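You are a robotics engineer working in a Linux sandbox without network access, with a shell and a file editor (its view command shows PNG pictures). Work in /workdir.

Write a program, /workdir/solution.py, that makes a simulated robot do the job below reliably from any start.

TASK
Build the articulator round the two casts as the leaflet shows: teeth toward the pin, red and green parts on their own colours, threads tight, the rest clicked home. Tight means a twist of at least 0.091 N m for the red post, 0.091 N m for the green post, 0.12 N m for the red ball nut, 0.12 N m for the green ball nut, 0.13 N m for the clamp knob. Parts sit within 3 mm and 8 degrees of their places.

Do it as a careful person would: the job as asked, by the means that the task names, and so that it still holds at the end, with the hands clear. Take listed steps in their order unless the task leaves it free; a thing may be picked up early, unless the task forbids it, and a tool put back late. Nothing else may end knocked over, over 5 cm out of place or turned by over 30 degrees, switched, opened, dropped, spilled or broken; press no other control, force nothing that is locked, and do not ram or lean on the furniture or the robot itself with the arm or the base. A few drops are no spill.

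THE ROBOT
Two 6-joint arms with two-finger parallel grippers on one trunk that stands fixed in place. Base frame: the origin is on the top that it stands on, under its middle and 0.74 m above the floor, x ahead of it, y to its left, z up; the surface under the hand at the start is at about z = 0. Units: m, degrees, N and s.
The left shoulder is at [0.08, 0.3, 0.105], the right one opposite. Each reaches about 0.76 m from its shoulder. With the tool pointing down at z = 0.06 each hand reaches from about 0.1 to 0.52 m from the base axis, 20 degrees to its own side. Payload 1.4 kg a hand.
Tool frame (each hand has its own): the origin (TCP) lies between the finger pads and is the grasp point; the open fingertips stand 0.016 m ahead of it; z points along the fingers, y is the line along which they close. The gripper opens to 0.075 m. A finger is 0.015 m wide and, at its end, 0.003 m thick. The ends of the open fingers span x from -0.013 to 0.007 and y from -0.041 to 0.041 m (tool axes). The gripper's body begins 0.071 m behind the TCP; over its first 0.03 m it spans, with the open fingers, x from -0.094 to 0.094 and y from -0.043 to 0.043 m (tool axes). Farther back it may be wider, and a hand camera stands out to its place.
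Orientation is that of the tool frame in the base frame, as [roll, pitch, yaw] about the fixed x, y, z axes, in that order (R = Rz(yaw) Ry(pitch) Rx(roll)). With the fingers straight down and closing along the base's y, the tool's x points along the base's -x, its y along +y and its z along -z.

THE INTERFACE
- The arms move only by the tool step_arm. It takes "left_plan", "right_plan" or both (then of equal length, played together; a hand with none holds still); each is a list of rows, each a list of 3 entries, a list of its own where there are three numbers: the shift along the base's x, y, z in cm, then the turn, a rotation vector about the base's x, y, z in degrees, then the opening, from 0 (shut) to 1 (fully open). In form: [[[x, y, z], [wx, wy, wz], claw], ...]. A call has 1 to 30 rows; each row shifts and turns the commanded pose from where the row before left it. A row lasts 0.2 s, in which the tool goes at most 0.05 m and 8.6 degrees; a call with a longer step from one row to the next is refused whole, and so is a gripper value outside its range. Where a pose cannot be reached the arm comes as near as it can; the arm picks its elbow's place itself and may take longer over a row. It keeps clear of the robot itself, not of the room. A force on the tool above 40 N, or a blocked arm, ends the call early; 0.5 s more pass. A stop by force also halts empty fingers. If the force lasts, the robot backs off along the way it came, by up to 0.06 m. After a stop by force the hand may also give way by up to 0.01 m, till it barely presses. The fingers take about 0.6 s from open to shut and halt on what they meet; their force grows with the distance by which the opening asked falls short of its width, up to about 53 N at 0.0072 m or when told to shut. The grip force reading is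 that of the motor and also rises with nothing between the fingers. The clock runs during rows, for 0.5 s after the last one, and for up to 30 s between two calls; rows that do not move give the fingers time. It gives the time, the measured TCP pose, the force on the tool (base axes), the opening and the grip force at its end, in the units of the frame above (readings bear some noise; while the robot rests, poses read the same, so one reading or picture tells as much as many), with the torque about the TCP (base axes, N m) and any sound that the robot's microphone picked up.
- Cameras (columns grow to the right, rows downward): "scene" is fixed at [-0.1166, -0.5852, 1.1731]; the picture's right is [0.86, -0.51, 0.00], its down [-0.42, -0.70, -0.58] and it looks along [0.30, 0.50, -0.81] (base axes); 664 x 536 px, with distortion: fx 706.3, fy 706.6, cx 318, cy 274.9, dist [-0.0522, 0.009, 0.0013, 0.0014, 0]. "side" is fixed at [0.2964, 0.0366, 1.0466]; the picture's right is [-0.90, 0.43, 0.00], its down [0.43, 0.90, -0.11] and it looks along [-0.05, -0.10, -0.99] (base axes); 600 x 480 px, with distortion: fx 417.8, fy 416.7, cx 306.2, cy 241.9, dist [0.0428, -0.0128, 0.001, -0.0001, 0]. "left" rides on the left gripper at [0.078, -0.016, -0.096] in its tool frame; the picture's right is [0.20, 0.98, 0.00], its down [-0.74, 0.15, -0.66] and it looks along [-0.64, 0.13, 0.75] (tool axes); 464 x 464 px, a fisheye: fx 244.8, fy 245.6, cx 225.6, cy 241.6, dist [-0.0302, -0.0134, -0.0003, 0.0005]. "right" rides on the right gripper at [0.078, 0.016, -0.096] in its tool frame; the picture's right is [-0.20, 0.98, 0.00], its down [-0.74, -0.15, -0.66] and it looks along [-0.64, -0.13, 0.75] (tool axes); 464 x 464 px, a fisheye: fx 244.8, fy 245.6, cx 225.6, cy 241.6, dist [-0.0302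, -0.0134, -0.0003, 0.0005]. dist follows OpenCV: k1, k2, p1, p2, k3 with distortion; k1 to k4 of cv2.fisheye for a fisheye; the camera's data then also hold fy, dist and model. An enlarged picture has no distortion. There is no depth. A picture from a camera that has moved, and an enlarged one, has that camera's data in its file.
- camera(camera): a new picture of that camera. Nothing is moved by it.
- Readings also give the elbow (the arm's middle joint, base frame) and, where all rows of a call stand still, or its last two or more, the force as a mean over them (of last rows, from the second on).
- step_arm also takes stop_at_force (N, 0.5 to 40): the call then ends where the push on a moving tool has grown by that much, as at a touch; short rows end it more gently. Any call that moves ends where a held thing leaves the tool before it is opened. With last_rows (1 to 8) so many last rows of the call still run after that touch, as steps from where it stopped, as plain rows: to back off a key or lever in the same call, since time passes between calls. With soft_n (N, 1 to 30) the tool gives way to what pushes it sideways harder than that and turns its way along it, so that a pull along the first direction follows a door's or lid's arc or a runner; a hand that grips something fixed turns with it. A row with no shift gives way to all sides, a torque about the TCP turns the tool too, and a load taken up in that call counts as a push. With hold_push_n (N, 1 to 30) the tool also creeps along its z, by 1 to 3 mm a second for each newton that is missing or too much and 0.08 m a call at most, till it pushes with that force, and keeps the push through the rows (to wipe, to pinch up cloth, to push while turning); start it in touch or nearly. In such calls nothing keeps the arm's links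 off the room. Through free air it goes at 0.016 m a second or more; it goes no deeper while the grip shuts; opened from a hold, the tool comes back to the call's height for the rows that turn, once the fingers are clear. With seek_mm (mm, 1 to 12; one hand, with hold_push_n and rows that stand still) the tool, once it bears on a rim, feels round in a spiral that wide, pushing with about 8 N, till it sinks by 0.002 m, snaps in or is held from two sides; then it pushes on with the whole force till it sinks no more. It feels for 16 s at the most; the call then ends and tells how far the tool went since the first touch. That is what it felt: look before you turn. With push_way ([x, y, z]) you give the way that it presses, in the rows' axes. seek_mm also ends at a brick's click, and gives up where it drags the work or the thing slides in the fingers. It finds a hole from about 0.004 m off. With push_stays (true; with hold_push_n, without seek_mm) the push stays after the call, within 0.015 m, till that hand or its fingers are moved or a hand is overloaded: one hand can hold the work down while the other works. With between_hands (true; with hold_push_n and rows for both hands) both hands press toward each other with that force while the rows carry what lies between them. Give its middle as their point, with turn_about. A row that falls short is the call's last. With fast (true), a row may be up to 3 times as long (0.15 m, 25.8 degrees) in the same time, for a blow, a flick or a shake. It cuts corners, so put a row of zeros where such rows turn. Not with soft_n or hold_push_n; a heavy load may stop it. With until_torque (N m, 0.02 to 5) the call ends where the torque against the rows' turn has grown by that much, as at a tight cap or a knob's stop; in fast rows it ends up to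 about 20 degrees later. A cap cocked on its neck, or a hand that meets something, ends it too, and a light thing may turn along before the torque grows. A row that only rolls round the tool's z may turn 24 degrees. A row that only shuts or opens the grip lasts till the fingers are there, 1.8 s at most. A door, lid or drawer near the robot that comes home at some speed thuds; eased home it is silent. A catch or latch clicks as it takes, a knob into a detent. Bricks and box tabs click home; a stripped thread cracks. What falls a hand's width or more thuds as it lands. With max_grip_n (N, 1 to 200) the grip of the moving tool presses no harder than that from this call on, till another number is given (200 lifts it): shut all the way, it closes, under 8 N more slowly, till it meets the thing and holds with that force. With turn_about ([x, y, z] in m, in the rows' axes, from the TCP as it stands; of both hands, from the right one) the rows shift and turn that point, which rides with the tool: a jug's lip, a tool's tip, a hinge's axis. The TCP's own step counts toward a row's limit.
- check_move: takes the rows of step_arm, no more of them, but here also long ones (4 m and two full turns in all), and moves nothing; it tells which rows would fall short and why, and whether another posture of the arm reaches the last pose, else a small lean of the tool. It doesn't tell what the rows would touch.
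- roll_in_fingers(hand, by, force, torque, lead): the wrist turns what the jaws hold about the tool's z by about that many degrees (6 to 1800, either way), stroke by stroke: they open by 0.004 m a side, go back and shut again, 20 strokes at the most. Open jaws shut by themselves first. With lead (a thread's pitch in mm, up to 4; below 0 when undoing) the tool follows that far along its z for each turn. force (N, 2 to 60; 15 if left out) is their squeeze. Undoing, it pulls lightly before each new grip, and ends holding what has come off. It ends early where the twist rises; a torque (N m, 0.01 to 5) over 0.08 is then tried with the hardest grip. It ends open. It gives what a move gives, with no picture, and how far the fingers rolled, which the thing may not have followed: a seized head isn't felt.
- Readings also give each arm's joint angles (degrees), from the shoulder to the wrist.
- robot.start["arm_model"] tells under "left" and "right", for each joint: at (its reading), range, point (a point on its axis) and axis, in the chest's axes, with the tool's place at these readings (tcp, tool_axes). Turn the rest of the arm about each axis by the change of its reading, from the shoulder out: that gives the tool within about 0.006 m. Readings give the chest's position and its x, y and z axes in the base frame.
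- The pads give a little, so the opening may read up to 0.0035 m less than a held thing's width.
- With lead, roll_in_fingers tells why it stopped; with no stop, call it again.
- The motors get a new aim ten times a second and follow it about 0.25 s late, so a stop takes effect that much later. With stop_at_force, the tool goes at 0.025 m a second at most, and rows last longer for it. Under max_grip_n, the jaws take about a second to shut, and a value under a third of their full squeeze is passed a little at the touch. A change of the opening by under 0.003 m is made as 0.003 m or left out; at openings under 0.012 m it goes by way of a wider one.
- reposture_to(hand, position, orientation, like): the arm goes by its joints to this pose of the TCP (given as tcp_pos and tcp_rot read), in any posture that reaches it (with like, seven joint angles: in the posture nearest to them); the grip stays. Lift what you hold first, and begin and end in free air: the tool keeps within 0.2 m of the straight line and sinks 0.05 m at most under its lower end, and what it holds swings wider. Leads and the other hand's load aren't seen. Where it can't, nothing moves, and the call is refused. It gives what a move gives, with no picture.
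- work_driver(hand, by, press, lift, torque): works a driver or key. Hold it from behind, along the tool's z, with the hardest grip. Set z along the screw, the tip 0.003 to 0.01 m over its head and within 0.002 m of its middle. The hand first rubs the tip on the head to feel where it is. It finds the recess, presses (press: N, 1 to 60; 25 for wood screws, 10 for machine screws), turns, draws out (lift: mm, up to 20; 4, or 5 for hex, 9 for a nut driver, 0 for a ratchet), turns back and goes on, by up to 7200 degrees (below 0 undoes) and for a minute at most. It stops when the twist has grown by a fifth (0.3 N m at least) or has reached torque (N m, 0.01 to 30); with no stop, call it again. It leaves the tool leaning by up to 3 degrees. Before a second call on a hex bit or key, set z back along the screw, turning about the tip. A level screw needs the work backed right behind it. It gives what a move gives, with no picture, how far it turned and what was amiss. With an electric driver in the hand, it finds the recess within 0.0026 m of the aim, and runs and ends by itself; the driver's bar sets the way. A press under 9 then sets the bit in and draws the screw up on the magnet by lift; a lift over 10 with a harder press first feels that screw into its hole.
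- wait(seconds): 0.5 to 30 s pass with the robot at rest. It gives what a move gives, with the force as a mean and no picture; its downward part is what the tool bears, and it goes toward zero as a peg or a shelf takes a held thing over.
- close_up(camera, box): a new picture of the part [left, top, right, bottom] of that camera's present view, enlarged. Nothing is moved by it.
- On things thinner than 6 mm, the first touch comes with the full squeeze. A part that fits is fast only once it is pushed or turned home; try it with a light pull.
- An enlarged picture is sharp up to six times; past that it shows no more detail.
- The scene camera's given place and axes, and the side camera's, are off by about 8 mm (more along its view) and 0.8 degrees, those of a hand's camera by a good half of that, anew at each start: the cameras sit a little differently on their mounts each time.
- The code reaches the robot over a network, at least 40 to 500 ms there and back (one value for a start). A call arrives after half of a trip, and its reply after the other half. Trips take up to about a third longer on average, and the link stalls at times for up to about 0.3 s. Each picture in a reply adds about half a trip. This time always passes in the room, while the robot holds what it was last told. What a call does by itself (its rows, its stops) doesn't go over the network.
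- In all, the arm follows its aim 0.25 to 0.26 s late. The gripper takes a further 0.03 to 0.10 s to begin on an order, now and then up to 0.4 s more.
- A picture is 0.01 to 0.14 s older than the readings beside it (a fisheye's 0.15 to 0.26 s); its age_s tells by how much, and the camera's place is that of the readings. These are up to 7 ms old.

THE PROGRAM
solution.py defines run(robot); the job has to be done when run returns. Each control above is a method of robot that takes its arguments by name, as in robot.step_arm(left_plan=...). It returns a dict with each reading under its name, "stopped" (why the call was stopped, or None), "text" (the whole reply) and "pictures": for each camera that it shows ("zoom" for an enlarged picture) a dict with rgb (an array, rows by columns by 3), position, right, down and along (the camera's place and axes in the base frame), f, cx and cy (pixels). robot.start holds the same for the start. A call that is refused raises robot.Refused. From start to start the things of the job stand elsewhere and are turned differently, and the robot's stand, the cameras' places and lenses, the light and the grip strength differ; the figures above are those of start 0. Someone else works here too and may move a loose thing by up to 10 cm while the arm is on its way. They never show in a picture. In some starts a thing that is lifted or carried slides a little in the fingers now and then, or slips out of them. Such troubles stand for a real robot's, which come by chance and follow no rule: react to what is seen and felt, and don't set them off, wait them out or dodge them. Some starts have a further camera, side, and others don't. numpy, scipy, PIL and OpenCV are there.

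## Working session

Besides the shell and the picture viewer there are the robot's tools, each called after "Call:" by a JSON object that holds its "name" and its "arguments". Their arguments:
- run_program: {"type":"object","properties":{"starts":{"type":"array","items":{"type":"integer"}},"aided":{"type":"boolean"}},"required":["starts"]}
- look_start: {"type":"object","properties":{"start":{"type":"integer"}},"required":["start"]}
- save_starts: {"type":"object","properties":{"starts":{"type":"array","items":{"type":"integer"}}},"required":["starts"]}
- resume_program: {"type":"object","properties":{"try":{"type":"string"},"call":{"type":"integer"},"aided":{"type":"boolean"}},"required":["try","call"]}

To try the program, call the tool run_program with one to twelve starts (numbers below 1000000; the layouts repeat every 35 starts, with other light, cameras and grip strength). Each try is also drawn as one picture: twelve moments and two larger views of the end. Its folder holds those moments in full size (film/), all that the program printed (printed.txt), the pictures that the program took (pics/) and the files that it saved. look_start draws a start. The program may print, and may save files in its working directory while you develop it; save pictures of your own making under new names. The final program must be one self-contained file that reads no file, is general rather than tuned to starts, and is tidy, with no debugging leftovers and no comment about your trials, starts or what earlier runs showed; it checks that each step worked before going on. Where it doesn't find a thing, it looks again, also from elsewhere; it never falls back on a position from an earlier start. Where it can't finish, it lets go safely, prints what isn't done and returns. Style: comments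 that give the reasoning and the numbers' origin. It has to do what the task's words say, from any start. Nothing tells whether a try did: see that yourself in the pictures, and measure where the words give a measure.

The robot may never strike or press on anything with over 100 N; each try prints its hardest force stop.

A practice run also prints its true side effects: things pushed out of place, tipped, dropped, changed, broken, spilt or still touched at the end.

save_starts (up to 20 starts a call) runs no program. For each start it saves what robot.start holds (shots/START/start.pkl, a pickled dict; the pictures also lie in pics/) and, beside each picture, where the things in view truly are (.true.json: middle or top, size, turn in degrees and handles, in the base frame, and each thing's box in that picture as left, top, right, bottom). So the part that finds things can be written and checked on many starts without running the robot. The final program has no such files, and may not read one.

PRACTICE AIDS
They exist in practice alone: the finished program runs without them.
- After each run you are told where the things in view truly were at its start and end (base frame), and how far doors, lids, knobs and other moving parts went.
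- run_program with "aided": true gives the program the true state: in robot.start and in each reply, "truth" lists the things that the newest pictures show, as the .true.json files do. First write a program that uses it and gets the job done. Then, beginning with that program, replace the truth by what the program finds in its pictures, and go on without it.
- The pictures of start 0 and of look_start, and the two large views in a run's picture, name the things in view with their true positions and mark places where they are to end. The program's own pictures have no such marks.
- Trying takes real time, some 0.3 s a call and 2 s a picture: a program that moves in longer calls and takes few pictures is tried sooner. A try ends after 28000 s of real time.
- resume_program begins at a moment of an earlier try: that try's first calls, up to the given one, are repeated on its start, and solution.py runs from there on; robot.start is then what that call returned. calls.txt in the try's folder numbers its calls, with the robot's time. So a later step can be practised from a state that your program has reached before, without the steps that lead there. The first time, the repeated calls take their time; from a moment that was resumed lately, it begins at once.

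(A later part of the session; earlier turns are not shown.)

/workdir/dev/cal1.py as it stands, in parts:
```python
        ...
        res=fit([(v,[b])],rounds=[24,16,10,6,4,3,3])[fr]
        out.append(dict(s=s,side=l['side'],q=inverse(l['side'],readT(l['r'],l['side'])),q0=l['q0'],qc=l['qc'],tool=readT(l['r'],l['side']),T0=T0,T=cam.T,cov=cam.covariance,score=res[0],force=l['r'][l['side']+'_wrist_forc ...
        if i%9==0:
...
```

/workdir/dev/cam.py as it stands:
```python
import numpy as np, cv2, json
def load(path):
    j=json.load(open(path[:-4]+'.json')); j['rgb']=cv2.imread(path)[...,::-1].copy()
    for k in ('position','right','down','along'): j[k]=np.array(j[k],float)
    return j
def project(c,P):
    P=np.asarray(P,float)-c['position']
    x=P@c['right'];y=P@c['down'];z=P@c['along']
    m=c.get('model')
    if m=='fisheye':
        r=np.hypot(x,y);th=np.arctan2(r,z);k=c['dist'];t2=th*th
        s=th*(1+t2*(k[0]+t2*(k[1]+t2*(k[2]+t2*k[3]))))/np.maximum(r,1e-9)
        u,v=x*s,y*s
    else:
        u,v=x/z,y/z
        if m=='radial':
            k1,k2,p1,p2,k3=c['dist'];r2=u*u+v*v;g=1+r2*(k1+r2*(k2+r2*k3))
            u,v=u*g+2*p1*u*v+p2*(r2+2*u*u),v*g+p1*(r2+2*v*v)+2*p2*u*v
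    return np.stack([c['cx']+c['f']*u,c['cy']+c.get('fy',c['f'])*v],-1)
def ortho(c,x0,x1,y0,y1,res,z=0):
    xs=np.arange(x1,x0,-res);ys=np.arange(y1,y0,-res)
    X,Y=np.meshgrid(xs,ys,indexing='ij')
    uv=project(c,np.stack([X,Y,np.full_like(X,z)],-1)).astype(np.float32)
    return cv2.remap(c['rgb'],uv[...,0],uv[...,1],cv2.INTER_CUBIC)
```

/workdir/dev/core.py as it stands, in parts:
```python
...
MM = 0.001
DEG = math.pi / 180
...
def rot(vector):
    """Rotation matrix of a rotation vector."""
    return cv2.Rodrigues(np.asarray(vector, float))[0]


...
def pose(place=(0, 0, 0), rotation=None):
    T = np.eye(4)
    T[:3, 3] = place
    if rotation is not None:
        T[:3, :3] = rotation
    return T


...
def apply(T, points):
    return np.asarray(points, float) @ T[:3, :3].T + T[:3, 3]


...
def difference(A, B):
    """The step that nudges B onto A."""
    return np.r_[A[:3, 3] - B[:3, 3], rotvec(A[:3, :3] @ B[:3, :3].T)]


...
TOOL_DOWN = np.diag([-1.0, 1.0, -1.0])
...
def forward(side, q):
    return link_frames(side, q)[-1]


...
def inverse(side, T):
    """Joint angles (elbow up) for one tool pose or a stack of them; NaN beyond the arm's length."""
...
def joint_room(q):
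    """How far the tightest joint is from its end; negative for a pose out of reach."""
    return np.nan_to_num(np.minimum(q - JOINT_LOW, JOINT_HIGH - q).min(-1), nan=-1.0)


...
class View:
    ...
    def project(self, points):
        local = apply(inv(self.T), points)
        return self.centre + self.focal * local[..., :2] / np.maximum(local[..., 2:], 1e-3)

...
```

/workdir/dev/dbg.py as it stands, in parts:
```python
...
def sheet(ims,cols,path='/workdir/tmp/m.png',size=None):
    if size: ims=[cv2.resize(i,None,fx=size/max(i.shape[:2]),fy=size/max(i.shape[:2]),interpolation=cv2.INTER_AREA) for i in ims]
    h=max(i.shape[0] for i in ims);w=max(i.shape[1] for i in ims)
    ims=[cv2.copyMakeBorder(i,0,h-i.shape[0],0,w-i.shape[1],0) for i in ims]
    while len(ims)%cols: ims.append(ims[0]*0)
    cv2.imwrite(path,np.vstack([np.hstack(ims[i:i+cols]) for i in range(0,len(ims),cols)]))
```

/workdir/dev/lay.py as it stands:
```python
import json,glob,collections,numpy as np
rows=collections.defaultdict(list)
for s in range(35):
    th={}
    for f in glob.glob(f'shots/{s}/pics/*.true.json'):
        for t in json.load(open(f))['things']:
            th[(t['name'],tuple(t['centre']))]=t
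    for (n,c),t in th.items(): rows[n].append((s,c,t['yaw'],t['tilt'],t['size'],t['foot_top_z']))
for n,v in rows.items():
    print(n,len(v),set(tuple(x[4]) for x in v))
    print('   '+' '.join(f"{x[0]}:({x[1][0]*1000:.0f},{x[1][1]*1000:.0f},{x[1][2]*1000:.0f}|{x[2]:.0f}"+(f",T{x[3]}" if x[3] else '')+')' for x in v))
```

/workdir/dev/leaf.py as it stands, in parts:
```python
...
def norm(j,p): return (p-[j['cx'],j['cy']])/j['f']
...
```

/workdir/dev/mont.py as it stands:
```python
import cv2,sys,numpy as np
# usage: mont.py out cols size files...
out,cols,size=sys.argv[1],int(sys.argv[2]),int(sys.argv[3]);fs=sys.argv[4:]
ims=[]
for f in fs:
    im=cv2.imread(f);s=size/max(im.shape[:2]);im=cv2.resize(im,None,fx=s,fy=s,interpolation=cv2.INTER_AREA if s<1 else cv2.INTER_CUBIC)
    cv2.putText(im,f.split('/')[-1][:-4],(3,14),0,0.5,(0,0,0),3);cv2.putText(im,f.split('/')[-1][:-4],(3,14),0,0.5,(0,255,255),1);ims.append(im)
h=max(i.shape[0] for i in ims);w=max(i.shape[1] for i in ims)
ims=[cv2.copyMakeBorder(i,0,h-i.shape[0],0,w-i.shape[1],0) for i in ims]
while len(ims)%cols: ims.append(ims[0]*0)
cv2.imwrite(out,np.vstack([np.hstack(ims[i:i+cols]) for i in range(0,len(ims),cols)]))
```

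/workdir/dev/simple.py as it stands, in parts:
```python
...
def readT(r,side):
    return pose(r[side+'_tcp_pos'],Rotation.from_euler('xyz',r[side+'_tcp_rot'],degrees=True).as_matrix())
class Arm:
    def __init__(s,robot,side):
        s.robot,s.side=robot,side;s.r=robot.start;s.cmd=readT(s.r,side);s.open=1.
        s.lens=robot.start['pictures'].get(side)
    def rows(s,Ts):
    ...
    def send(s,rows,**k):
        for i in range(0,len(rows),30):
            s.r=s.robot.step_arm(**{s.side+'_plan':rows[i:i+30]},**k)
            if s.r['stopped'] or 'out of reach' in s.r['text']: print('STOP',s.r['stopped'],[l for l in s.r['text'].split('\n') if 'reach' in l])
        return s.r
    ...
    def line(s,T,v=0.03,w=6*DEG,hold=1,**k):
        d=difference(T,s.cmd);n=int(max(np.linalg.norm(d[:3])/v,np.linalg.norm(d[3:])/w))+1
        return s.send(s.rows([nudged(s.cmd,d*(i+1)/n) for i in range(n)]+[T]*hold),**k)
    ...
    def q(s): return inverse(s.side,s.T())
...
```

View /workdir/tmp/leaf.png

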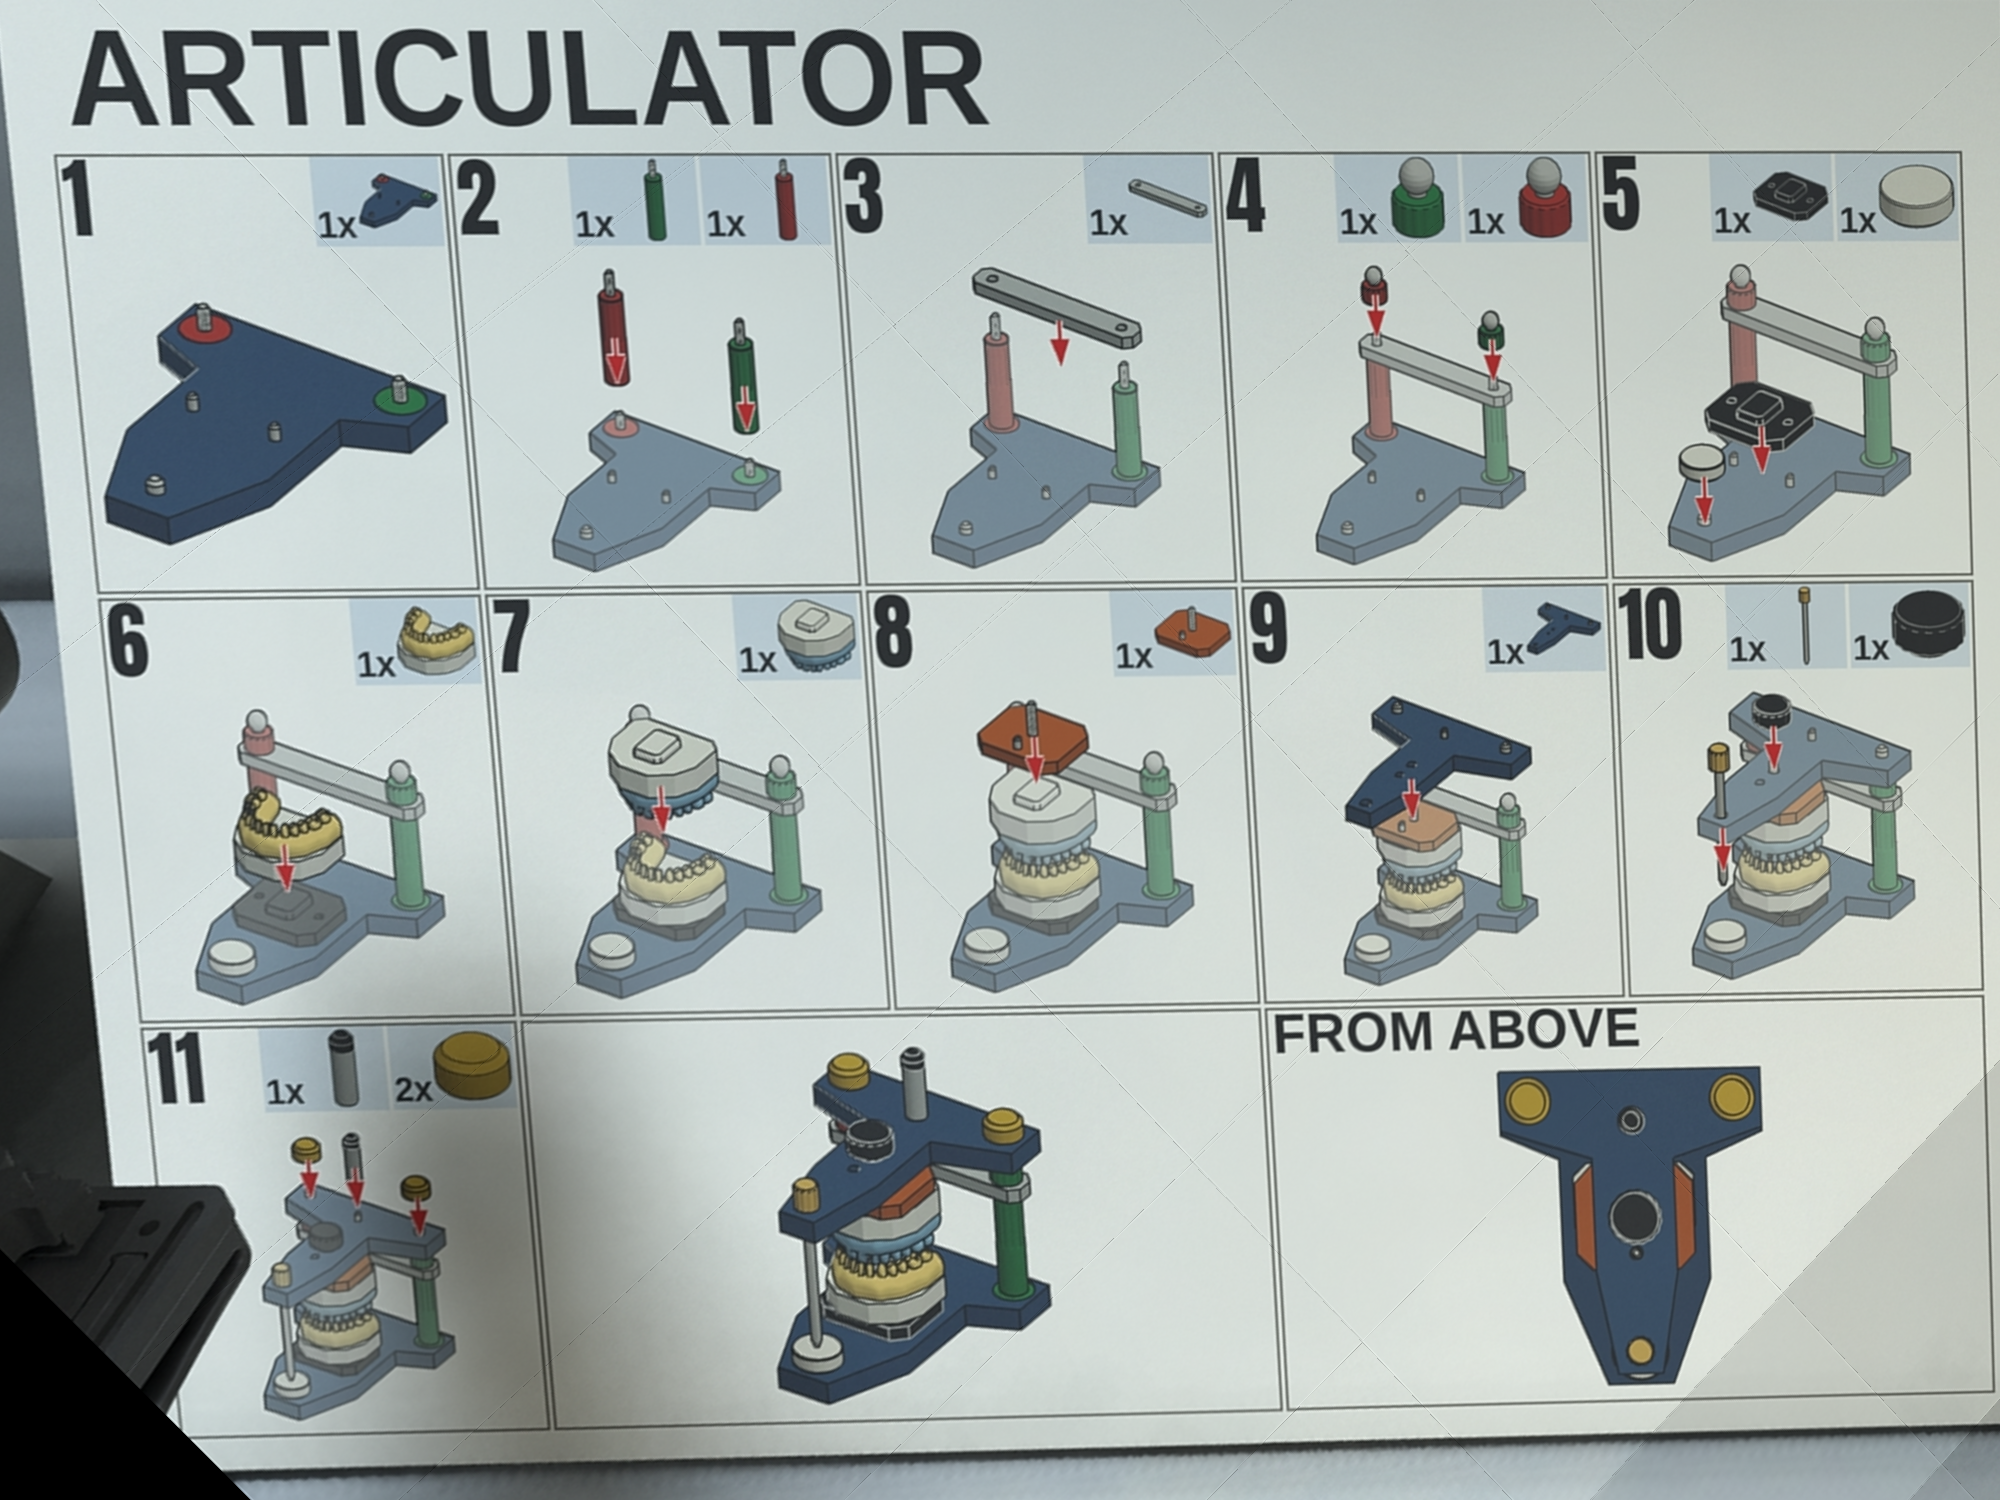

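View /workdir/start0/pics/000_side.png

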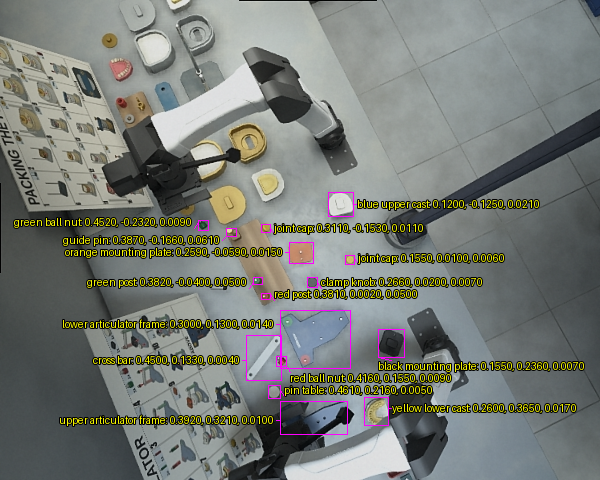

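```bash
cd /workdir && cat > dev/lay1.py <<'E'
import json,glob,sys
for s in sys.argv[1:]:
    th={}
    for f in glob.glob(f'shots/{s}/pics/*.true.json'):
        for t in json.load(open(f))['things']: th[(t['name'],tuple(t['centre']))]=t
    print(s,' | '.join(f"{n} {c[0]*1000:.0f},{c[1]*1000:.0f},{c[2]*1000:.0f} y{t['yaw']:.0f}"+(f" T{t['tilt']}" if t['tilt'] else '') for (n,c),t in sorted(th.items())))
E
python3 dev/lay1.py 28 20; python3 dev/lay.py | grep -A1 -E "^(lower art|red post)"; python3 - <<'E'
import json
j=json.load(open('/workdir/shots/28/pics/000_side.true.json'))
print(j.keys()); print(j['things'][0]); print({k:v for k,v in j.items() if k!='things'})
E
```

```text
28 black mounting plate 112,104,7 y166 | blue upper cast 159,-215,21 y-145 | clamp knob 426,-17,7 y44 | cross bar 482,-174,4 y90 | green ball nut 470,-200,12 y-100 T72 | green post 416,-118,50 y-89 | guide pin 417,-243,61 y-92 T3 | joint cap 247,-208,6 y126 | joint cap 354,-80,16 y37 | lower articulator frame 300,30,14 y-90 | orange mounting plate 171,-74,15 y49 | pin table 204,129,5 y46 | red ball nut 509,-274,9 y104 T90 | red post 416,-76,50 y-89 | upper articulator frame 375,215,10 y-98 | yellow lower cast 172,261,17 y21
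20 black mounting plate 148,153,7 y148 | blue upper cast 240,-185,21 y109 | clamp knob 151,-251,7 y129 | cross bar 405,-60,4 y-12 | green ball nut 436,-171,9 y-177 T90 | green post 364,-178,50 y-90 | guide pin 364,-304,61 y-90 | joint cap 238,-259,6 y161 | joint cap 406,-101,6 y59 | lower articulator frame 218,-23,14 y-98 | orange mounting plate 54,-137,15 y156 | pin table 393,-31,5 y-119 | red ball nut 459,-264,9 y139 T90 | red post 364,-136,50 y-90 | upper articulator frame 337,158,10 y-6 | yellow lower cast -14,152,17 y-15
lower articulator frame 35 {(0.128, 0.15, 0.027)}
   0:(300,130,14|-90) 1:(182,37,14|-154) 2:(286,50,14|-89) 3:(300,-270,14|-90) 4:(271,-75,14|-93) 5:(300,130,14|-90) 6:(313,-267,14|-91) 7:(287,219,14|-92) 8:(281,135,14|-90) 9:(276,30,14|-91) 10:(276,24,14|86) 11:(310,-80,14|-84) 12:(277,239,14|-89) 13:(330,238,14|-93) 14:(273,127,14|-92) 15:(300,-70,14|-90) 16:(259,140,14|-91) 17:(250,30,14|-90) 18:(329,-79,14|-87) 19:(253,-261,14|-79) 20:(218,-23,14|-98) 21:(285,-73,14|-89) 22:(309,132,14|-87) 23:(250,126,14|-4) 24:(210,77,14|-102) 25:(300,230,14|-90) 26:(302,132,14|-101) 27:(339,30,14|-94) 28:(300,30,14|-90) 29:(300,-70,14|-90) 30:(303,222,14|-87) 31:(265,-19,14|-91) 32:(300,-270,14|-90) 33:(308,-13,14|93) 34:(258,22,14|-91)
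--
red post 35 {(0.016, 0.016, 0.079)}
   0:(381,2,50|-88) 1:(372,-52,50|-92) 2:(400,-65,50|-88) 3:(414,-386,50|-90) 4:(414,-186,50|-90) 5:(416,12,50|-92) 6:(431,-397,50|-94) 7:(414,114,50|-90) 8:(414,14,50|-90) 9:(418,-76,50|-93) 10:(408,-100,50|-91) 11:(414,-186,50|-90) 12:(457,100,50|-103) 13:(414,114,50|-90) 14:(414,14,50|-90) 15:(414,-186,50|-90) 16:(414,14,50|-90) 17:(364,-86,50|-90) 18:(415,-197,50|-96) 19:(414,-386,50|-90) 20:(364,-136,50|-90) 21:(414,-186,50|-90) 22:(414,14,50|-90) 23:(401,8,50|-88) 24:(364,-36,50|-90) 25:(404,115,50|-94) 26:(414,14,50|-90) 27:(406,-91,50|-93) 28:(416,-76,50|-89) 29:(429,-184,50|-93) 30:(399,106,50|-91) 31:(333,-148,50|-88) 32:(414,-386,50|-90) 33:(369,-153,50|-92) 34:(417,-92,50|-90)
dict_keys(['time_s', 'things'])
{'name': 'lower articulator frame', 'centre': [0.3, 0.03, 0.014], 'size': [0.128, 0.15, 0.027], 'yaw': -90.0, 'tilt': 0, 'foot_top_z': [0.0, 0.027], 'box': [187, 222, 271, 306]}
{'time_s': 0.0}
```

```bash
cd /workdir && python3 - <<'E'
import sys; sys.path.insert(0,'dev')
from dbg import *
th,log=pickle.load(open('runs/011_start28/parts.pkl','rb'))
for i,t in enumerate(th): print(i,t['name'],sum(i in l['pics'] for l in log),end=' | ')
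ims=[]
for i in range(len(th)):
    ps=sorted([l['pics'][i] for l in log if i in l['pics']],key=lambda p:np.linalg.norm(np.array(p['position'])-th[i]['centre']))
    for p in ps[:2]: ims.append(p['rgb'][...,::-1])
sheet(ims,7,size=280)
E
```

```text
0 lower articulator frame 8 | 1 black mounting plate 1 | 2 yellow lower cast 0 | 3 blue upper cast 1 | 4 orange mounting plate 6 | 5 cross bar 4 | 6 upper articulator frame 2 | 7 guide pin 5 | 8 pin table 5 | 9 red post 5 | 10 green post 6 | 11 red ball nut 3 | 12 green ball nut 5 | 13 clamp knob 5 | 14 joint cap 4 | 15 joint cap 7 | 16 support pin 6 | 
```

View /workdir/tmp/m.png

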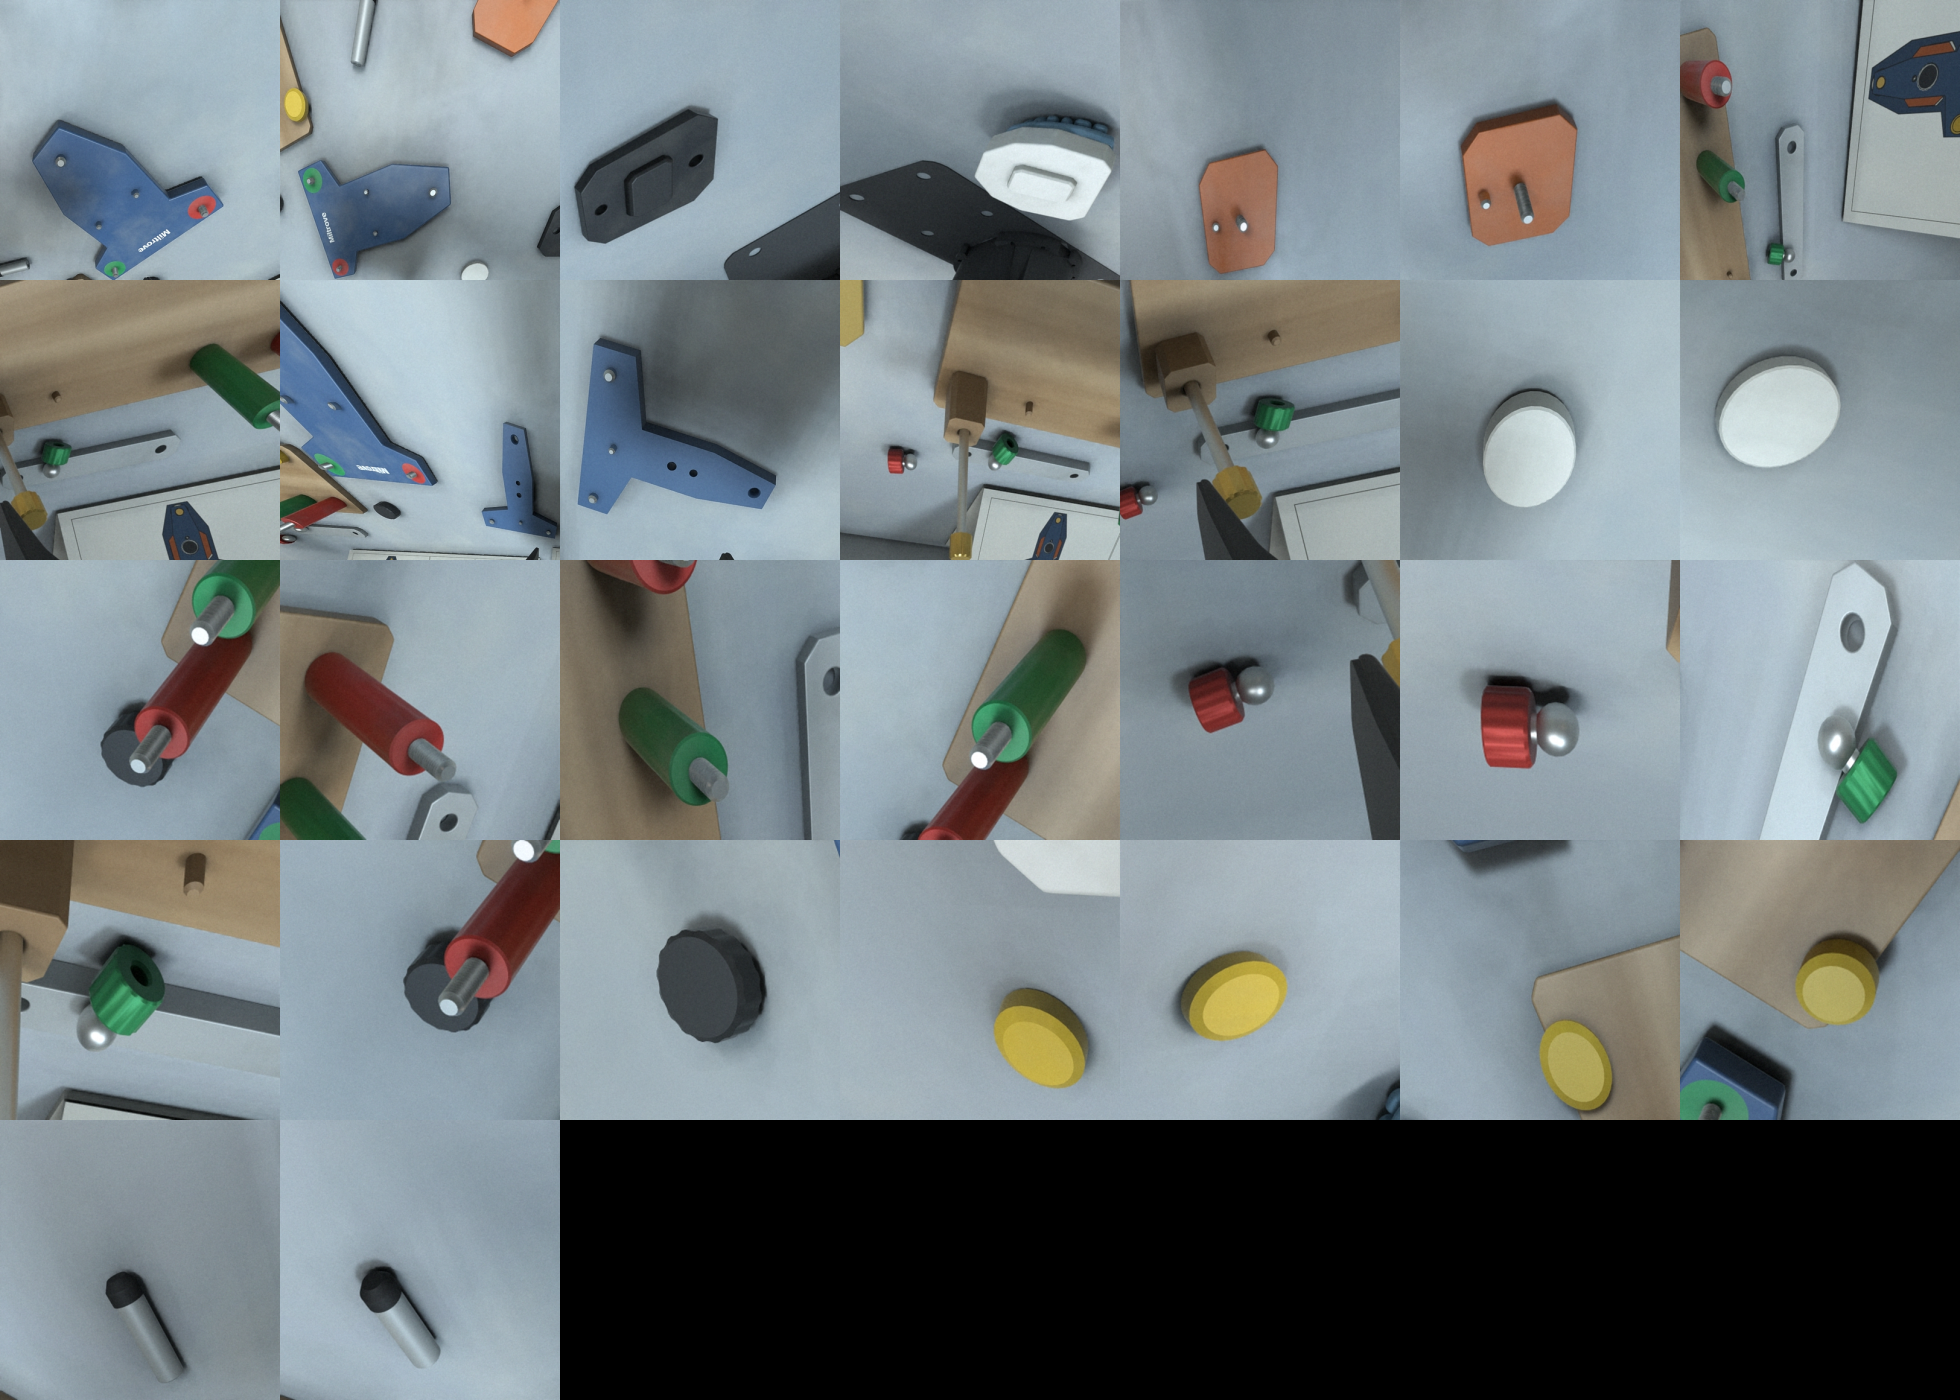

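```bash
cd /workdir && cat >> dev/simple.py <<'E'
np.set_printoptions(precision=1,suppress=True,linewidth=200)
DQ={'left':np.array([-1.1,-0.3,1.2,-2.3,-0.8,4.0])*DEG,'right':np.array([-0.45,0.3,1.2,-0.1,1.1,2.7])*DEG}
LAG=np.array([0.35,0.7,1.0,0.9,0.95,0.8])*DEG
def down(p,yaw=0,tilt=None):
    R=rot(Z*yaw*DEG)@TOOL_DOWN
    if tilt is not None: R=R@rot(Y*tilt*DEG)
    return pose(p,R)
class Arm2(Arm):
    def true(s): return forward(s.side,s.q()+DQ[s.side])
    def to(s,T,v=0.03,fix=0,**k):
        qd=inverse(s.side,T)-DQ[s.side]
        assert joint_room(qd)>0,(qd/DEG)
        qc=qd+LAG*np.clip((qd-s.q())/(0.3*DEG),-1,1)
        s.line(forward(s.side,qc),v=v,**k)
        for i in range(fix):
            e=qd-s.q()
            if np.linalg.norm(difference(T,s.true())[:3])<0.0007: break
            s.line(forward(s.side,qd+LAG*0.9*np.clip(e/(0.15*DEG),-1,1)),hold=1)
        s.show('to',T)
    def show(s,tag,T=None):
        t=s.true();print(tag,'t=%.0f'%s.r['clock'],'p',t[:3,3]/MM,'' if T is None else 'err %s %s'%(difference(t,T)[:3]/MM,difference(t,T)[3:]/DEG),'F',np.array(s.r[s.side+'_wrist_force']),'w %.1f'%(s.r[s.side+'_gripper_width']/MM),'g',s.r[s.side+'_grip_force'])
    def grip(s,w,**k):
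        s.open=w/0.075;s.send([[[0,0,0],[0,0,0],s.open]],**k);s.show('grip');s.extra()
    def still(s,n=3,**k):
        s.send([[[0,0,0],[0,0,0],s.open]]*n,**k);s.show('still');s.extra()
    def extra(s):
        for l in s.r['text'].split('\n'):
            if not any(l.startswith(x) for x in('clock','left_','right_','chest')): print('   >>',l[:400])
    def resync(s):
        T=s.T();s.r=s.robot.reposture_to(hand=s.side,position=s.r[s.side+'_tcp_pos'],orientation=s.r[s.side+'_tcp_rot']);s.cmd=T
def truth(robot,name,cams=('side','scene')):
    for c in cams:
        for t in robot.camera(camera=c)['truth']:
            if t['name']==name: return t
def snap(robot,p,r=0.06,cam='scene'):
    c=robot.start['pictures'][cam] if cam in robot.start.get('pictures',{}) else robot.camera(camera=cam)['pictures'][cam]
    u=C.project(c,np.array(p));h=r*c['f']/np.linalg.norm(np.array(p)-c['position'])
    return robot.close_up(camera=cam,box=[int(u[0]-h),int(u[1]-h),int(u[0]+h),int(u[1]+h)])
E
cat > solution.py <<'E'
import sys; sys.path.insert(0,'/workdir/dev')
from simple import *
def run(robot):
    th={t['name']:t for t in robot.start['truth']}
    f=th['lower articulator frame'];F=pose(f['centre'],rot(Z*f['yaw']*DEG))@pose([0,.005,0]);F[2,3]=0
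    a=Arm2(robot,'right')
    p=np.array(th['red post']['centre'])
    a.open=0.4
    a.to(down([p[0],p[1],0.125],30));a.to(down([p[0],p[1],0.062],30),v=0.015,fix=1)
    a.grip(0);a.robot.camera(camera='right')
    a.to(down([p[0],p[1],0.105],30),v=0.015);a.extra()
    s=apply(F,[-.05,.056,0])
    a.to(down([s[0],s[1],0.105],45));a.to(down([s[0],s[1],0.052+0.027+0.004],45),v=0.01,fix=2)
    a.robot.close_up(camera='right',box=[130,150,330,350]);snap(robot,[s[0],s[1],.04])
    print(truth(robot,'red post'),s)
    a.still(5,hold_push_n=8,seek_mm=5)
    print(a.r['text'])
    a.robot.close_up(camera='right',box=[130,150,330,350]);snap(robot,[s[0],s[1],.04])
    print(truth(robot,'red post'))
    for i in range(3):
        a.r=robot.roll_in_fingers(hand='right',by=1080,lead=1.0,torque=0.11);a.show('roll');a.extra()
        print(truth(robot,'red post'),truth(robot,'lower articulator frame'))
        a.robot.close_up(camera='right',box=[130,150,330,350]);snap(robot,[s[0],s[1],.04])
E
```

```text
(no output)
```

Call:
{"name": "run_program", "arguments": {"starts": [20], "aided": true}}

```text
start 20: the program ran to its end; ended at 168 s after 32 calls; force stops 0; side effects: none; picture: runs/012_start20/film.png
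truly, at the start (base frame, m): lower articulator frame middle [0.218, -0.023, 0.014], turned -98.0 degrees; black mounting plate middle [0.148, 0.153, 0.007], turned 148.0 degrees; yellow lower cast middle [-0.014, 0.152, 0.017], turned -15.0 degrees; blue upper cast middle [0.24, -0.185, 0.021], turned 109.0 degrees; orange mounting plate middle [0.054, -0.137, 0.015], turned 156.0 degrees; cross bar middle [0.405, -0.06, 0.004], turned -12.0 degrees; upper articulator frame middle [0.337, 0.158, 0.01], turned -6.0 degrees; guide pin middle [0.364, -0.304, 0.061], turned -90.0 degrees; pin table middle [0.393, -0.031, 0.005], turned -119.0 degrees; red post middle [0.364, -0.136, 0.05], turned -90.0 degrees; green post middle [0.364, -0.178, 0.05], turned -90.0 degrees; red ball nut middle [0.459, -0.264, 0.009], turned 139.0 degrees; green ball nut middle [0.436, -0.171, 0.009], turned -177.0 degrees; clamp knob middle [0.151, -0.251, 0.007], turned 129.0 degrees; joint cap middle [0.238, -0.259, 0.006], turned 161.0 degrees; joint cap middle [0.406, -0.101, 0.006], turned 59.0 degrees
truly, at the end (base frame, m): lower articulator frame middle [0.218, -0.023, 0.014], turned -98.0 degrees; black mounting plate middle [0.148, 0.153, 0.007], turned 148.0 degrees; yellow lower cast middle [-0.014, 0.152, 0.017], turned -15.0 degrees; blue upper cast middle [0.24, -0.185, 0.021], turned 109.0 degrees; orange mounting plate middle [0.054, -0.137, 0.015], turned 156.0 degrees; cross bar middle [0.405, -0.06, 0.004], turned -12.0 degrees; upper articulator frame middle [0.337, 0.158, 0.01], turned -6.0 degrees; guide pin middle [0.364, -0.305, 0.061], turned -90.0 degrees; pin table middle [0.393, -0.031, 0.005], turned -119.0 degrees; red post middle [0.341, 0.0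, 0.008], turned -99.0 degrees; green post middle [0.365, -0.179, 0.05], turned -90.0 degrees; red ball nut middle [0.459, -0.264, 0.009], turned 139.0 degrees; green ball nut middle [0.436, -0.171, 0.009], turned -177.0 degrees; clamp knob middle [0.151, -0.251, 0.007], turned 129.0 degrees; joint cap middle [0.238, -0.259, 0.006], turned 161.0 degrees; joint cap middle [0.406, -0.101, 0.006], turned 59.0 degrees
g 56.8
   >> right joints allow a turn about the tool's z of: [110.0, -120.0]
   >> the right tool went since the first touch: [0.0012, -0.0004, -0.0001]
clock: 31.4
left_tcp_pos: [0.3974, 0.2928, 0.1119]
left_tcp_rot: [-179.2, -0.6, -179.7]
left_wrist_force: [1.5, 0.5, 0.1]
left_mean force: [0.02, -0.06, 0.03]
left_torque: [0.0, 0.03, -0.02]
left_gripper_width: 0.075
left_grip_force: 0.0
left_joint angles: [0.7, 25.0, 0.0, 77.0, 78.5, 89.1, 1.0]
left_elbow: [0.1919, 0.2981, 0.344]
right_tcp_pos: [0.2866, 0.0236, 0.087]
right_tcp_rot: [177.8, 1.4, -131.9]
right_wrist_force: [1.5, 8.2, 16.3]
right_mean force: [-1.0, -0.83, 10.55]
right_torque: [-0.15, 0.13, -0.11]
right_gripper_width: 0.0143
right_grip_force: 56.8
right_joint angles: [53.5, 37.3, 0.0, 63.4, 77.7, 87.9, 5.4]
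right_elbow: [0.167, -0.1549, 0.3151]
right joints allow a turn about the tool's z of: [110.0, -120.0]
the right tool went since the first touch: [0.0012, -0.0004, -0.0001]
chest position: [0.0001, -0.0003, 0.1051]
chest axes: [[1.0, 0.0, 0.0001], [0.0, 1.0, 0.0], [-0.0001, 0.0, 1.0]]
{'name': 'red post', 'centre': [0.288, 0.01, 0.067], 'size': [0.016, 0.016, 0.079], 'yaw': -80.0, 'tilt': 2, 'foot_top_z': [0.027, 0.106]}
roll t=104 p [290.4  21.2  46.8]  F [0.2 0.9 2.7] w 75.0 g 0.0
   >> fingers rolled: 60.0
   >> strokes: 4
{'name': 'red post', 'centre': [0.293, 0.009, 0.056], 'size': [0.016, 0.016, 0.079], 'yaw': -140.0, 'tilt': 0, 'foot_top_z': [0.016, 0.095]} {'name': 'lower articulator frame', 'centre': [0.218, -0.023, 0.014], 'size': [0.128, 0.15, 0.027], 'yaw': -98.0, 'tilt': 0, 'foot_top_z': [0.0, 0.027]}
roll t=131 p [292.4  21.8  46. ]  F [3.2 5.7 1.3] w 14.7 g 15.8
   >> fingers rolled: 3.0
   >> strokes: 3
   >> stopped: the arm has no room for the strokes
{'name': 'red post', 'centre': [0.297, 0.011, 0.056], 'size': [0.016, 0.016, 0.079], 'yaw': -139.0, 'tilt': 4, 'foot_top_z': [0.016, 0.096]} {'name': 'lower articulator frame', 'centre': [0.218, -0.023, 0.014], 'size': [0.128, 0.15, 0.027], 'yaw': -98.0, 'tilt': 0, 'foot_top_z': [0.0, 0.027]}
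roll t=167 p [296.6  26.   48.2]  F [1.1 1.5 0.6] w 0.0 g 0.0
   >> fingers rolled: 1.0
   >> strokes: 1
   >> stopped: the grip shut on nothing
{'name': 'red post', 'centre': [0.341, 0.0, 0.008], 'size': [0.016, 0.016, 0.079], 'yaw': -99.0, 'tilt': 90, 'foot_top_z': [-0.001, 0.017]} {'name': 'lower articulator frame', 'centre': [0.218, -0.023, 0.014], 'size': [0.128, 0.15, 0.027], 'yaw': -98.0, 'tilt': 0, 'foot_top_z': [0.0, 0.027]}
```

```bash
cd /workdir && head -12 runs/012_start20/printed.txt; cat runs/012_start20/calls.txt | cut -c1-150 | tail -24; ls runs/012_start20/pics; python3 dev/mont.py tmp/m.png 4 400 $(ls runs/012_start20/pics/*zoom*.png | head -8)
```

```text
to t=2 p [ 360.7 -133.5  126.9] err [-3.3  2.5  1.9] [ 0.6 -0.   0.2] F [-8.  -5.1 -5.2] w 29.7 g 0.1
to t=5 p [ 362.8 -136.    63.7] err [-1.2  0.   1.7] [ 0.2 -0.1 -0.1] F [-8.1 -4.5 -2.5] w 29.7 g 0.1
grip t=6 p [ 363.1 -135.8   63.7]  F [-6.  -2.1  0.8] w 14.5 g 57.0
   >> right joints allow a turn about the tool's z of: [120.0, -110.0]
to t=8 p [ 362.7 -136.3  104.6] err [-1.3 -0.3 -0.4] [-0.1  0.4  0. ] F [-2.2 -1.5 -3.6] w 14.3 g 57.1
   >> right joints allow a turn about the tool's z of: [120.0, -120.0]
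to t=10 p [282.4  17.8 108.1] err [-3.  -0.2  3.1] [ 0.5 -0.1  0.3] F [ -7.2 -10.9  -5.6] w 14.3 g 57.0
to t=13 p [284.2  17.2  84.3] err [-1.2 -0.8  1.3] [ 0.1  0.1 -0. ] F [-6.7 -8.6 -5. ] w 14.3 g 56.9
{'name': 'red post', 'centre': [0.287, 0.01, 0.069], 'size': [0.016, 0.016, 0.079], 'yaw': -79.0, 'tilt': 2, 'foot_top_z': [0.029, 0.109]} [0.3 0.  0. ]
still t=31 p [287.5  17.7  80.4]  F [ 1.5  8.2 16.3] w 14.3 g 56.8
   >> right joints allow a turn about the tool's z of: [110.0, -120.0]
   >> the right tool went since the first touch: [0.0012, -0.0004, -0.0001]
9 12.1 s step_arm
10 13.1 s step_arm
11 13.1 s close_up
12 13.2 s close_up
13 13.3 s camera
14 31.4 s step_arm
15 31.4 s close_up
16 31.5 s close_up
17 31.6 s camera
18 104.0 s roll_in_fingers
19 104.1 s camera
20 104.2 s camera
21 104.3 s close_up
22 104.4 s close_up
23 131.1 s roll_in_fingers
24 131.2 s camera
25 131.3 s camera
26 131.4 s close_up
27 131.5 s close_up
28 167.4 s roll_in_fingers
29 167.4 s camera
30 167.5 s camera
31 167.6 s close_up
32 167.7 s close_up
000_left.json
000_left.png
000_right.json
000_right.png
000_scene.json
000_scene.png
000_side.json
000_side.png
006_right.json
006_right.png
013_zoom.json
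013_zoom.png
014_zoom.json
014_zoom.png
015_side.json
015_side.png
018_zoom.json
018_zoom.png
019_zoom.json
019_zoom.png
020_side.json
020_side.png
023_side.json
023_side.png
024_side.json
024_side.png
025_zoom.json
025_zoom.png
026_zoom.json
026_zoom.png
029_side.json
029_side.png
030_side.json
030_side.png
031_zoom.json
031_zoom.png
032_zoom.json
032_zoom.png
035_side.json
035_side.png
036_side.json
036_side.png
037_zoom.json
037_zoom.png
038_zoom.json
038_zoom.png
```

View /workdir/tmp/m.png

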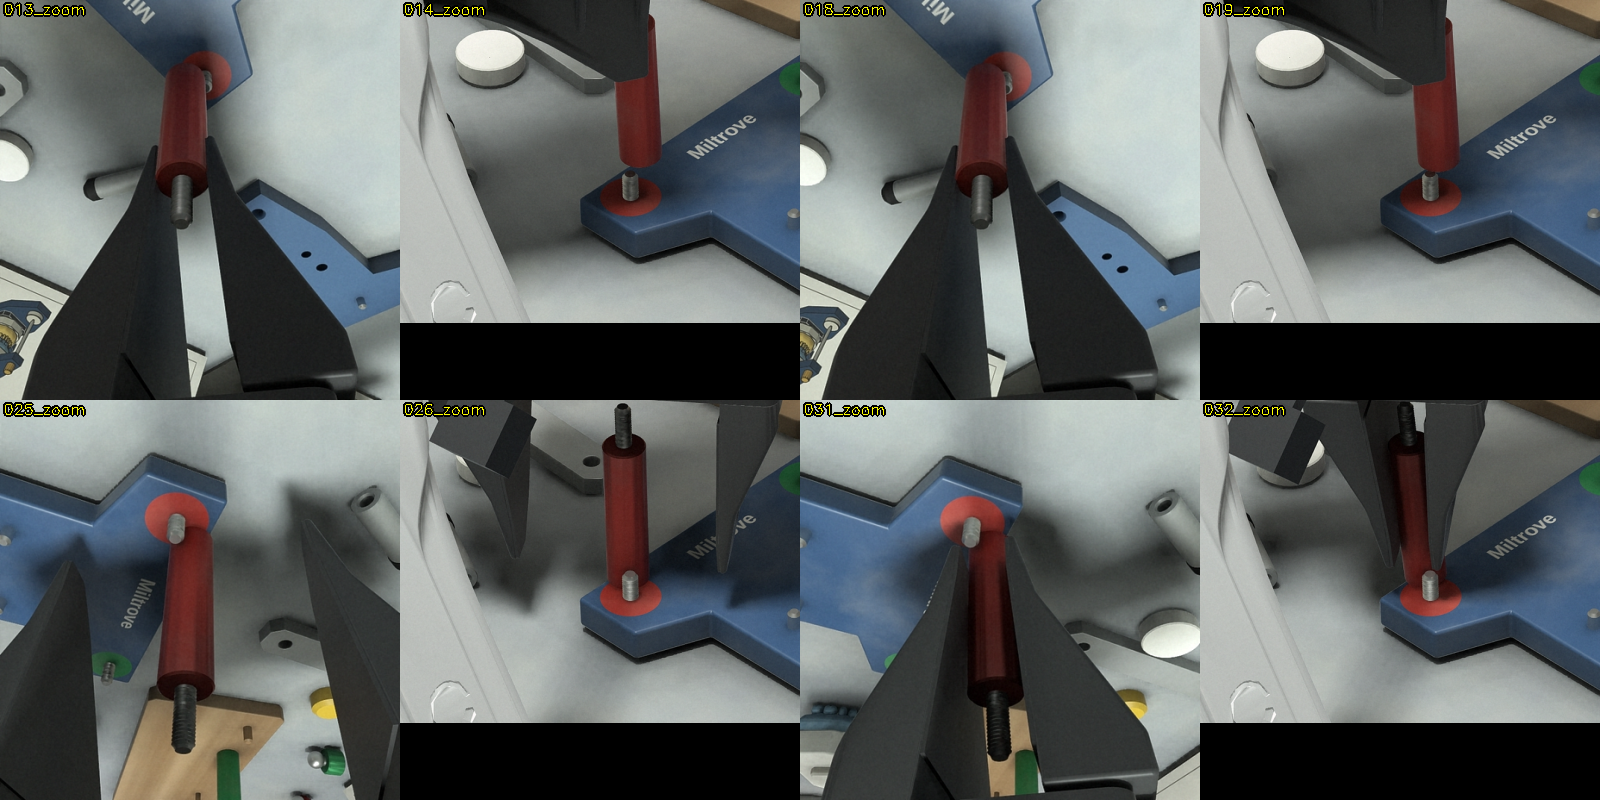

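```bash
cd /workdir && cat dev/fg1.py; python3 - <<'E'
import sys; sys.path.insert(0,'dev')
from dbg import *
L=pickle.load(open('runs/008_start20/fing.pkl','rb'))
print(type(L),len(L))
for l in L: print({k:(v if not isinstance(v,dict) else 'pic') for k,v in l.items()} if isinstance(l,dict) else [x if not isinstance(x,dict) else 'pic' for x in l])
E
```

```text
import sys,glob; sys.path.insert(0,'/workdir/dev')
from dbg import *
D=pickle.load(open(sorted(glob.glob('runs/*/fing.pkl'))[-1],'rb'))
def ortho(p,T,ax,c,half,n=520):
    v=mkview(p);g=np.linspace(-half,half,n);A,B=np.meshgrid(g,g)
    P=np.zeros((n,n,3));P[...,ax]=A;P[...,2]=B;P+=c
    uv=v.project(apply(T,P));im=sample(v.image,uv[...,0],uv[...,1])
    im=(255*(im/255).clip(0,1)**0.6).astype(np.uint8)[...,::-1].copy()
    st=0.01 if half<0.08 else 0.02
    for k in np.arange(-20,21)*st:
        x=int((k-c[ax]+half)/2/half*(n-1));y=int((k-c[2]+half)/2/half*(n-1))
        col=(0,0,255) if abs(k)<1e-6 else (0,255,255)
        cv2.line(im,(x,0),(x,8),col);cv2.line(im,(0,y),(8,y),col);cv2.putText(im,'%d'%round(k*1000),(x-8,20),0,0.33,col);cv2.putText(im,'%d'%round(k*1000),(10,y+3),0,0.33,col)
        for k2 in np.arange(-20,21)*st: cv2.circle(im,(x,int((k2-c[2]+half)/2/half*(n-1))),1,col,-1)
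    return im
ims=[]
for i in (0,2,4): d=D[i];ims.append(ortho(d[5],d[2],1 if d[0]=='x' else 0,np.array([-0.0,0,-0.09]),0.14))
for i in (1,3,5): d=D[i];ims.append(ortho(d[4],d[2],1 if d[0]=='x' else 0,np.array([-0.0,0,-0.025]),0.055))
for d in (D[6],D[8],D[9]): ims.append(cv2.resize((255*(d[4]['rgb']/255)**0.6).astype(np.uint8)[...,::-1],(520,520)));print(d[3])
sheet(ims,3)
<class 'list'> 10
['x', 1, array([[ 0.32,  0.67,  0.67,  0.33],
       [ 0.09,  0.68, -0.72,  0.05],
       [-0.94,  0.29,  0.16,  0.33],
       [ 0.  ,  0.  ,  0.  ,  1.  ]]), 0.075, 'pic', 'pic', 'pic']
['x', 0.3, array([[ 0.32,  0.67,  0.67,  0.33],
       [ 0.09,  0.68, -0.72,  0.05],
       [-0.94,  0.29,  0.16,  0.33],
       [ 0.  ,  0.  ,  0.  ,  1.  ]]), 0.0229, 'pic', 'pic', 'pic']
['y', 1, array([[ 0.68, -0.34,  0.65,  0.33],
       [ 0.67, -0.07, -0.74,  0.05],
       [ 0.3 ,  0.94,  0.18,  0.34],
       [ 0.  ,  0.  ,  0.  ,  1.  ]]), 0.075, 'pic', 'pic', 'pic']
['y', 0.3, array([[ 0.68, -0.34,  0.65,  0.33],
       [ 0.67, -0.07, -0.74,  0.05],
       [ 0.3 ,  0.94,  0.18,  0.34],
       [ 0.  ,  0.  ,  0.  ,  1.  ]]), 0.0227, 'pic', 'pic', 'pic']
['y2', 1, array([[-0.66,  0.36,  0.66,  0.33],
       [-0.67,  0.09, -0.73,  0.05],
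       [-0.32, -0.93,  0.18,  0.33],
       [ 0.  ,  0.  ,  0.  ,  1.  ]]), 0.0746, 'pic', 'pic', 'pic']
['y2', 0.3, array([[-0.67,  0.35,  0.66,  0.33],
       [-0.67,  0.09, -0.73,  0.05],
       [-0.32, -0.93,  0.18,  0.33],
       [ 0.  ,  0.  ,  0.  ,  1.  ]]), 0.0222, 'pic', 'pic', 'pic']
['own', 1, array([[-0.7 ,  0.63,  0.32,  0.35],
       [ 0.57,  0.77, -0.28,  0.06],
       [-0.43, -0.02, -0.9 ,  0.17],
       [ 0.  ,  0.  ,  0.  ,  1.  ]]), 0.0748, 'pic']
['own', 0.6, array([[-0.7 ,  0.63,  0.33,  0.35],
       [ 0.57,  0.77, -0.28,  0.06],
       [-0.43, -0.02, -0.9 ,  0.17],
       [ 0.  ,  0.  ,  0.  ,  1.  ]]), 0.0449, 'pic']
['own', 0.25, array([[-0.7 ,  0.64,  0.32,  0.35],
       [ 0.57,  0.77, -0.29,  0.06],
       [-0.43, -0.02, -0.9 ,  0.17],
       [ 0.  ,  0.  ,  0.  ,  1.  ]]), 0.0187, 'pic']
['own', 0, array([[-0.7 ,  0.63,  0.33,  0.35],
       [ 0.57,  0.77, -0.28,  0.06],
       [-0.43, -0.01, -0.9 ,  0.17],
       [ 0.  ,  0.  ,  0.  ,  1.  ]]), 0.0, 'pic']
```

```bash
cd /workdir && python3 dev/fg1.py
```

```text
0.0748
0.0187
0.0
```

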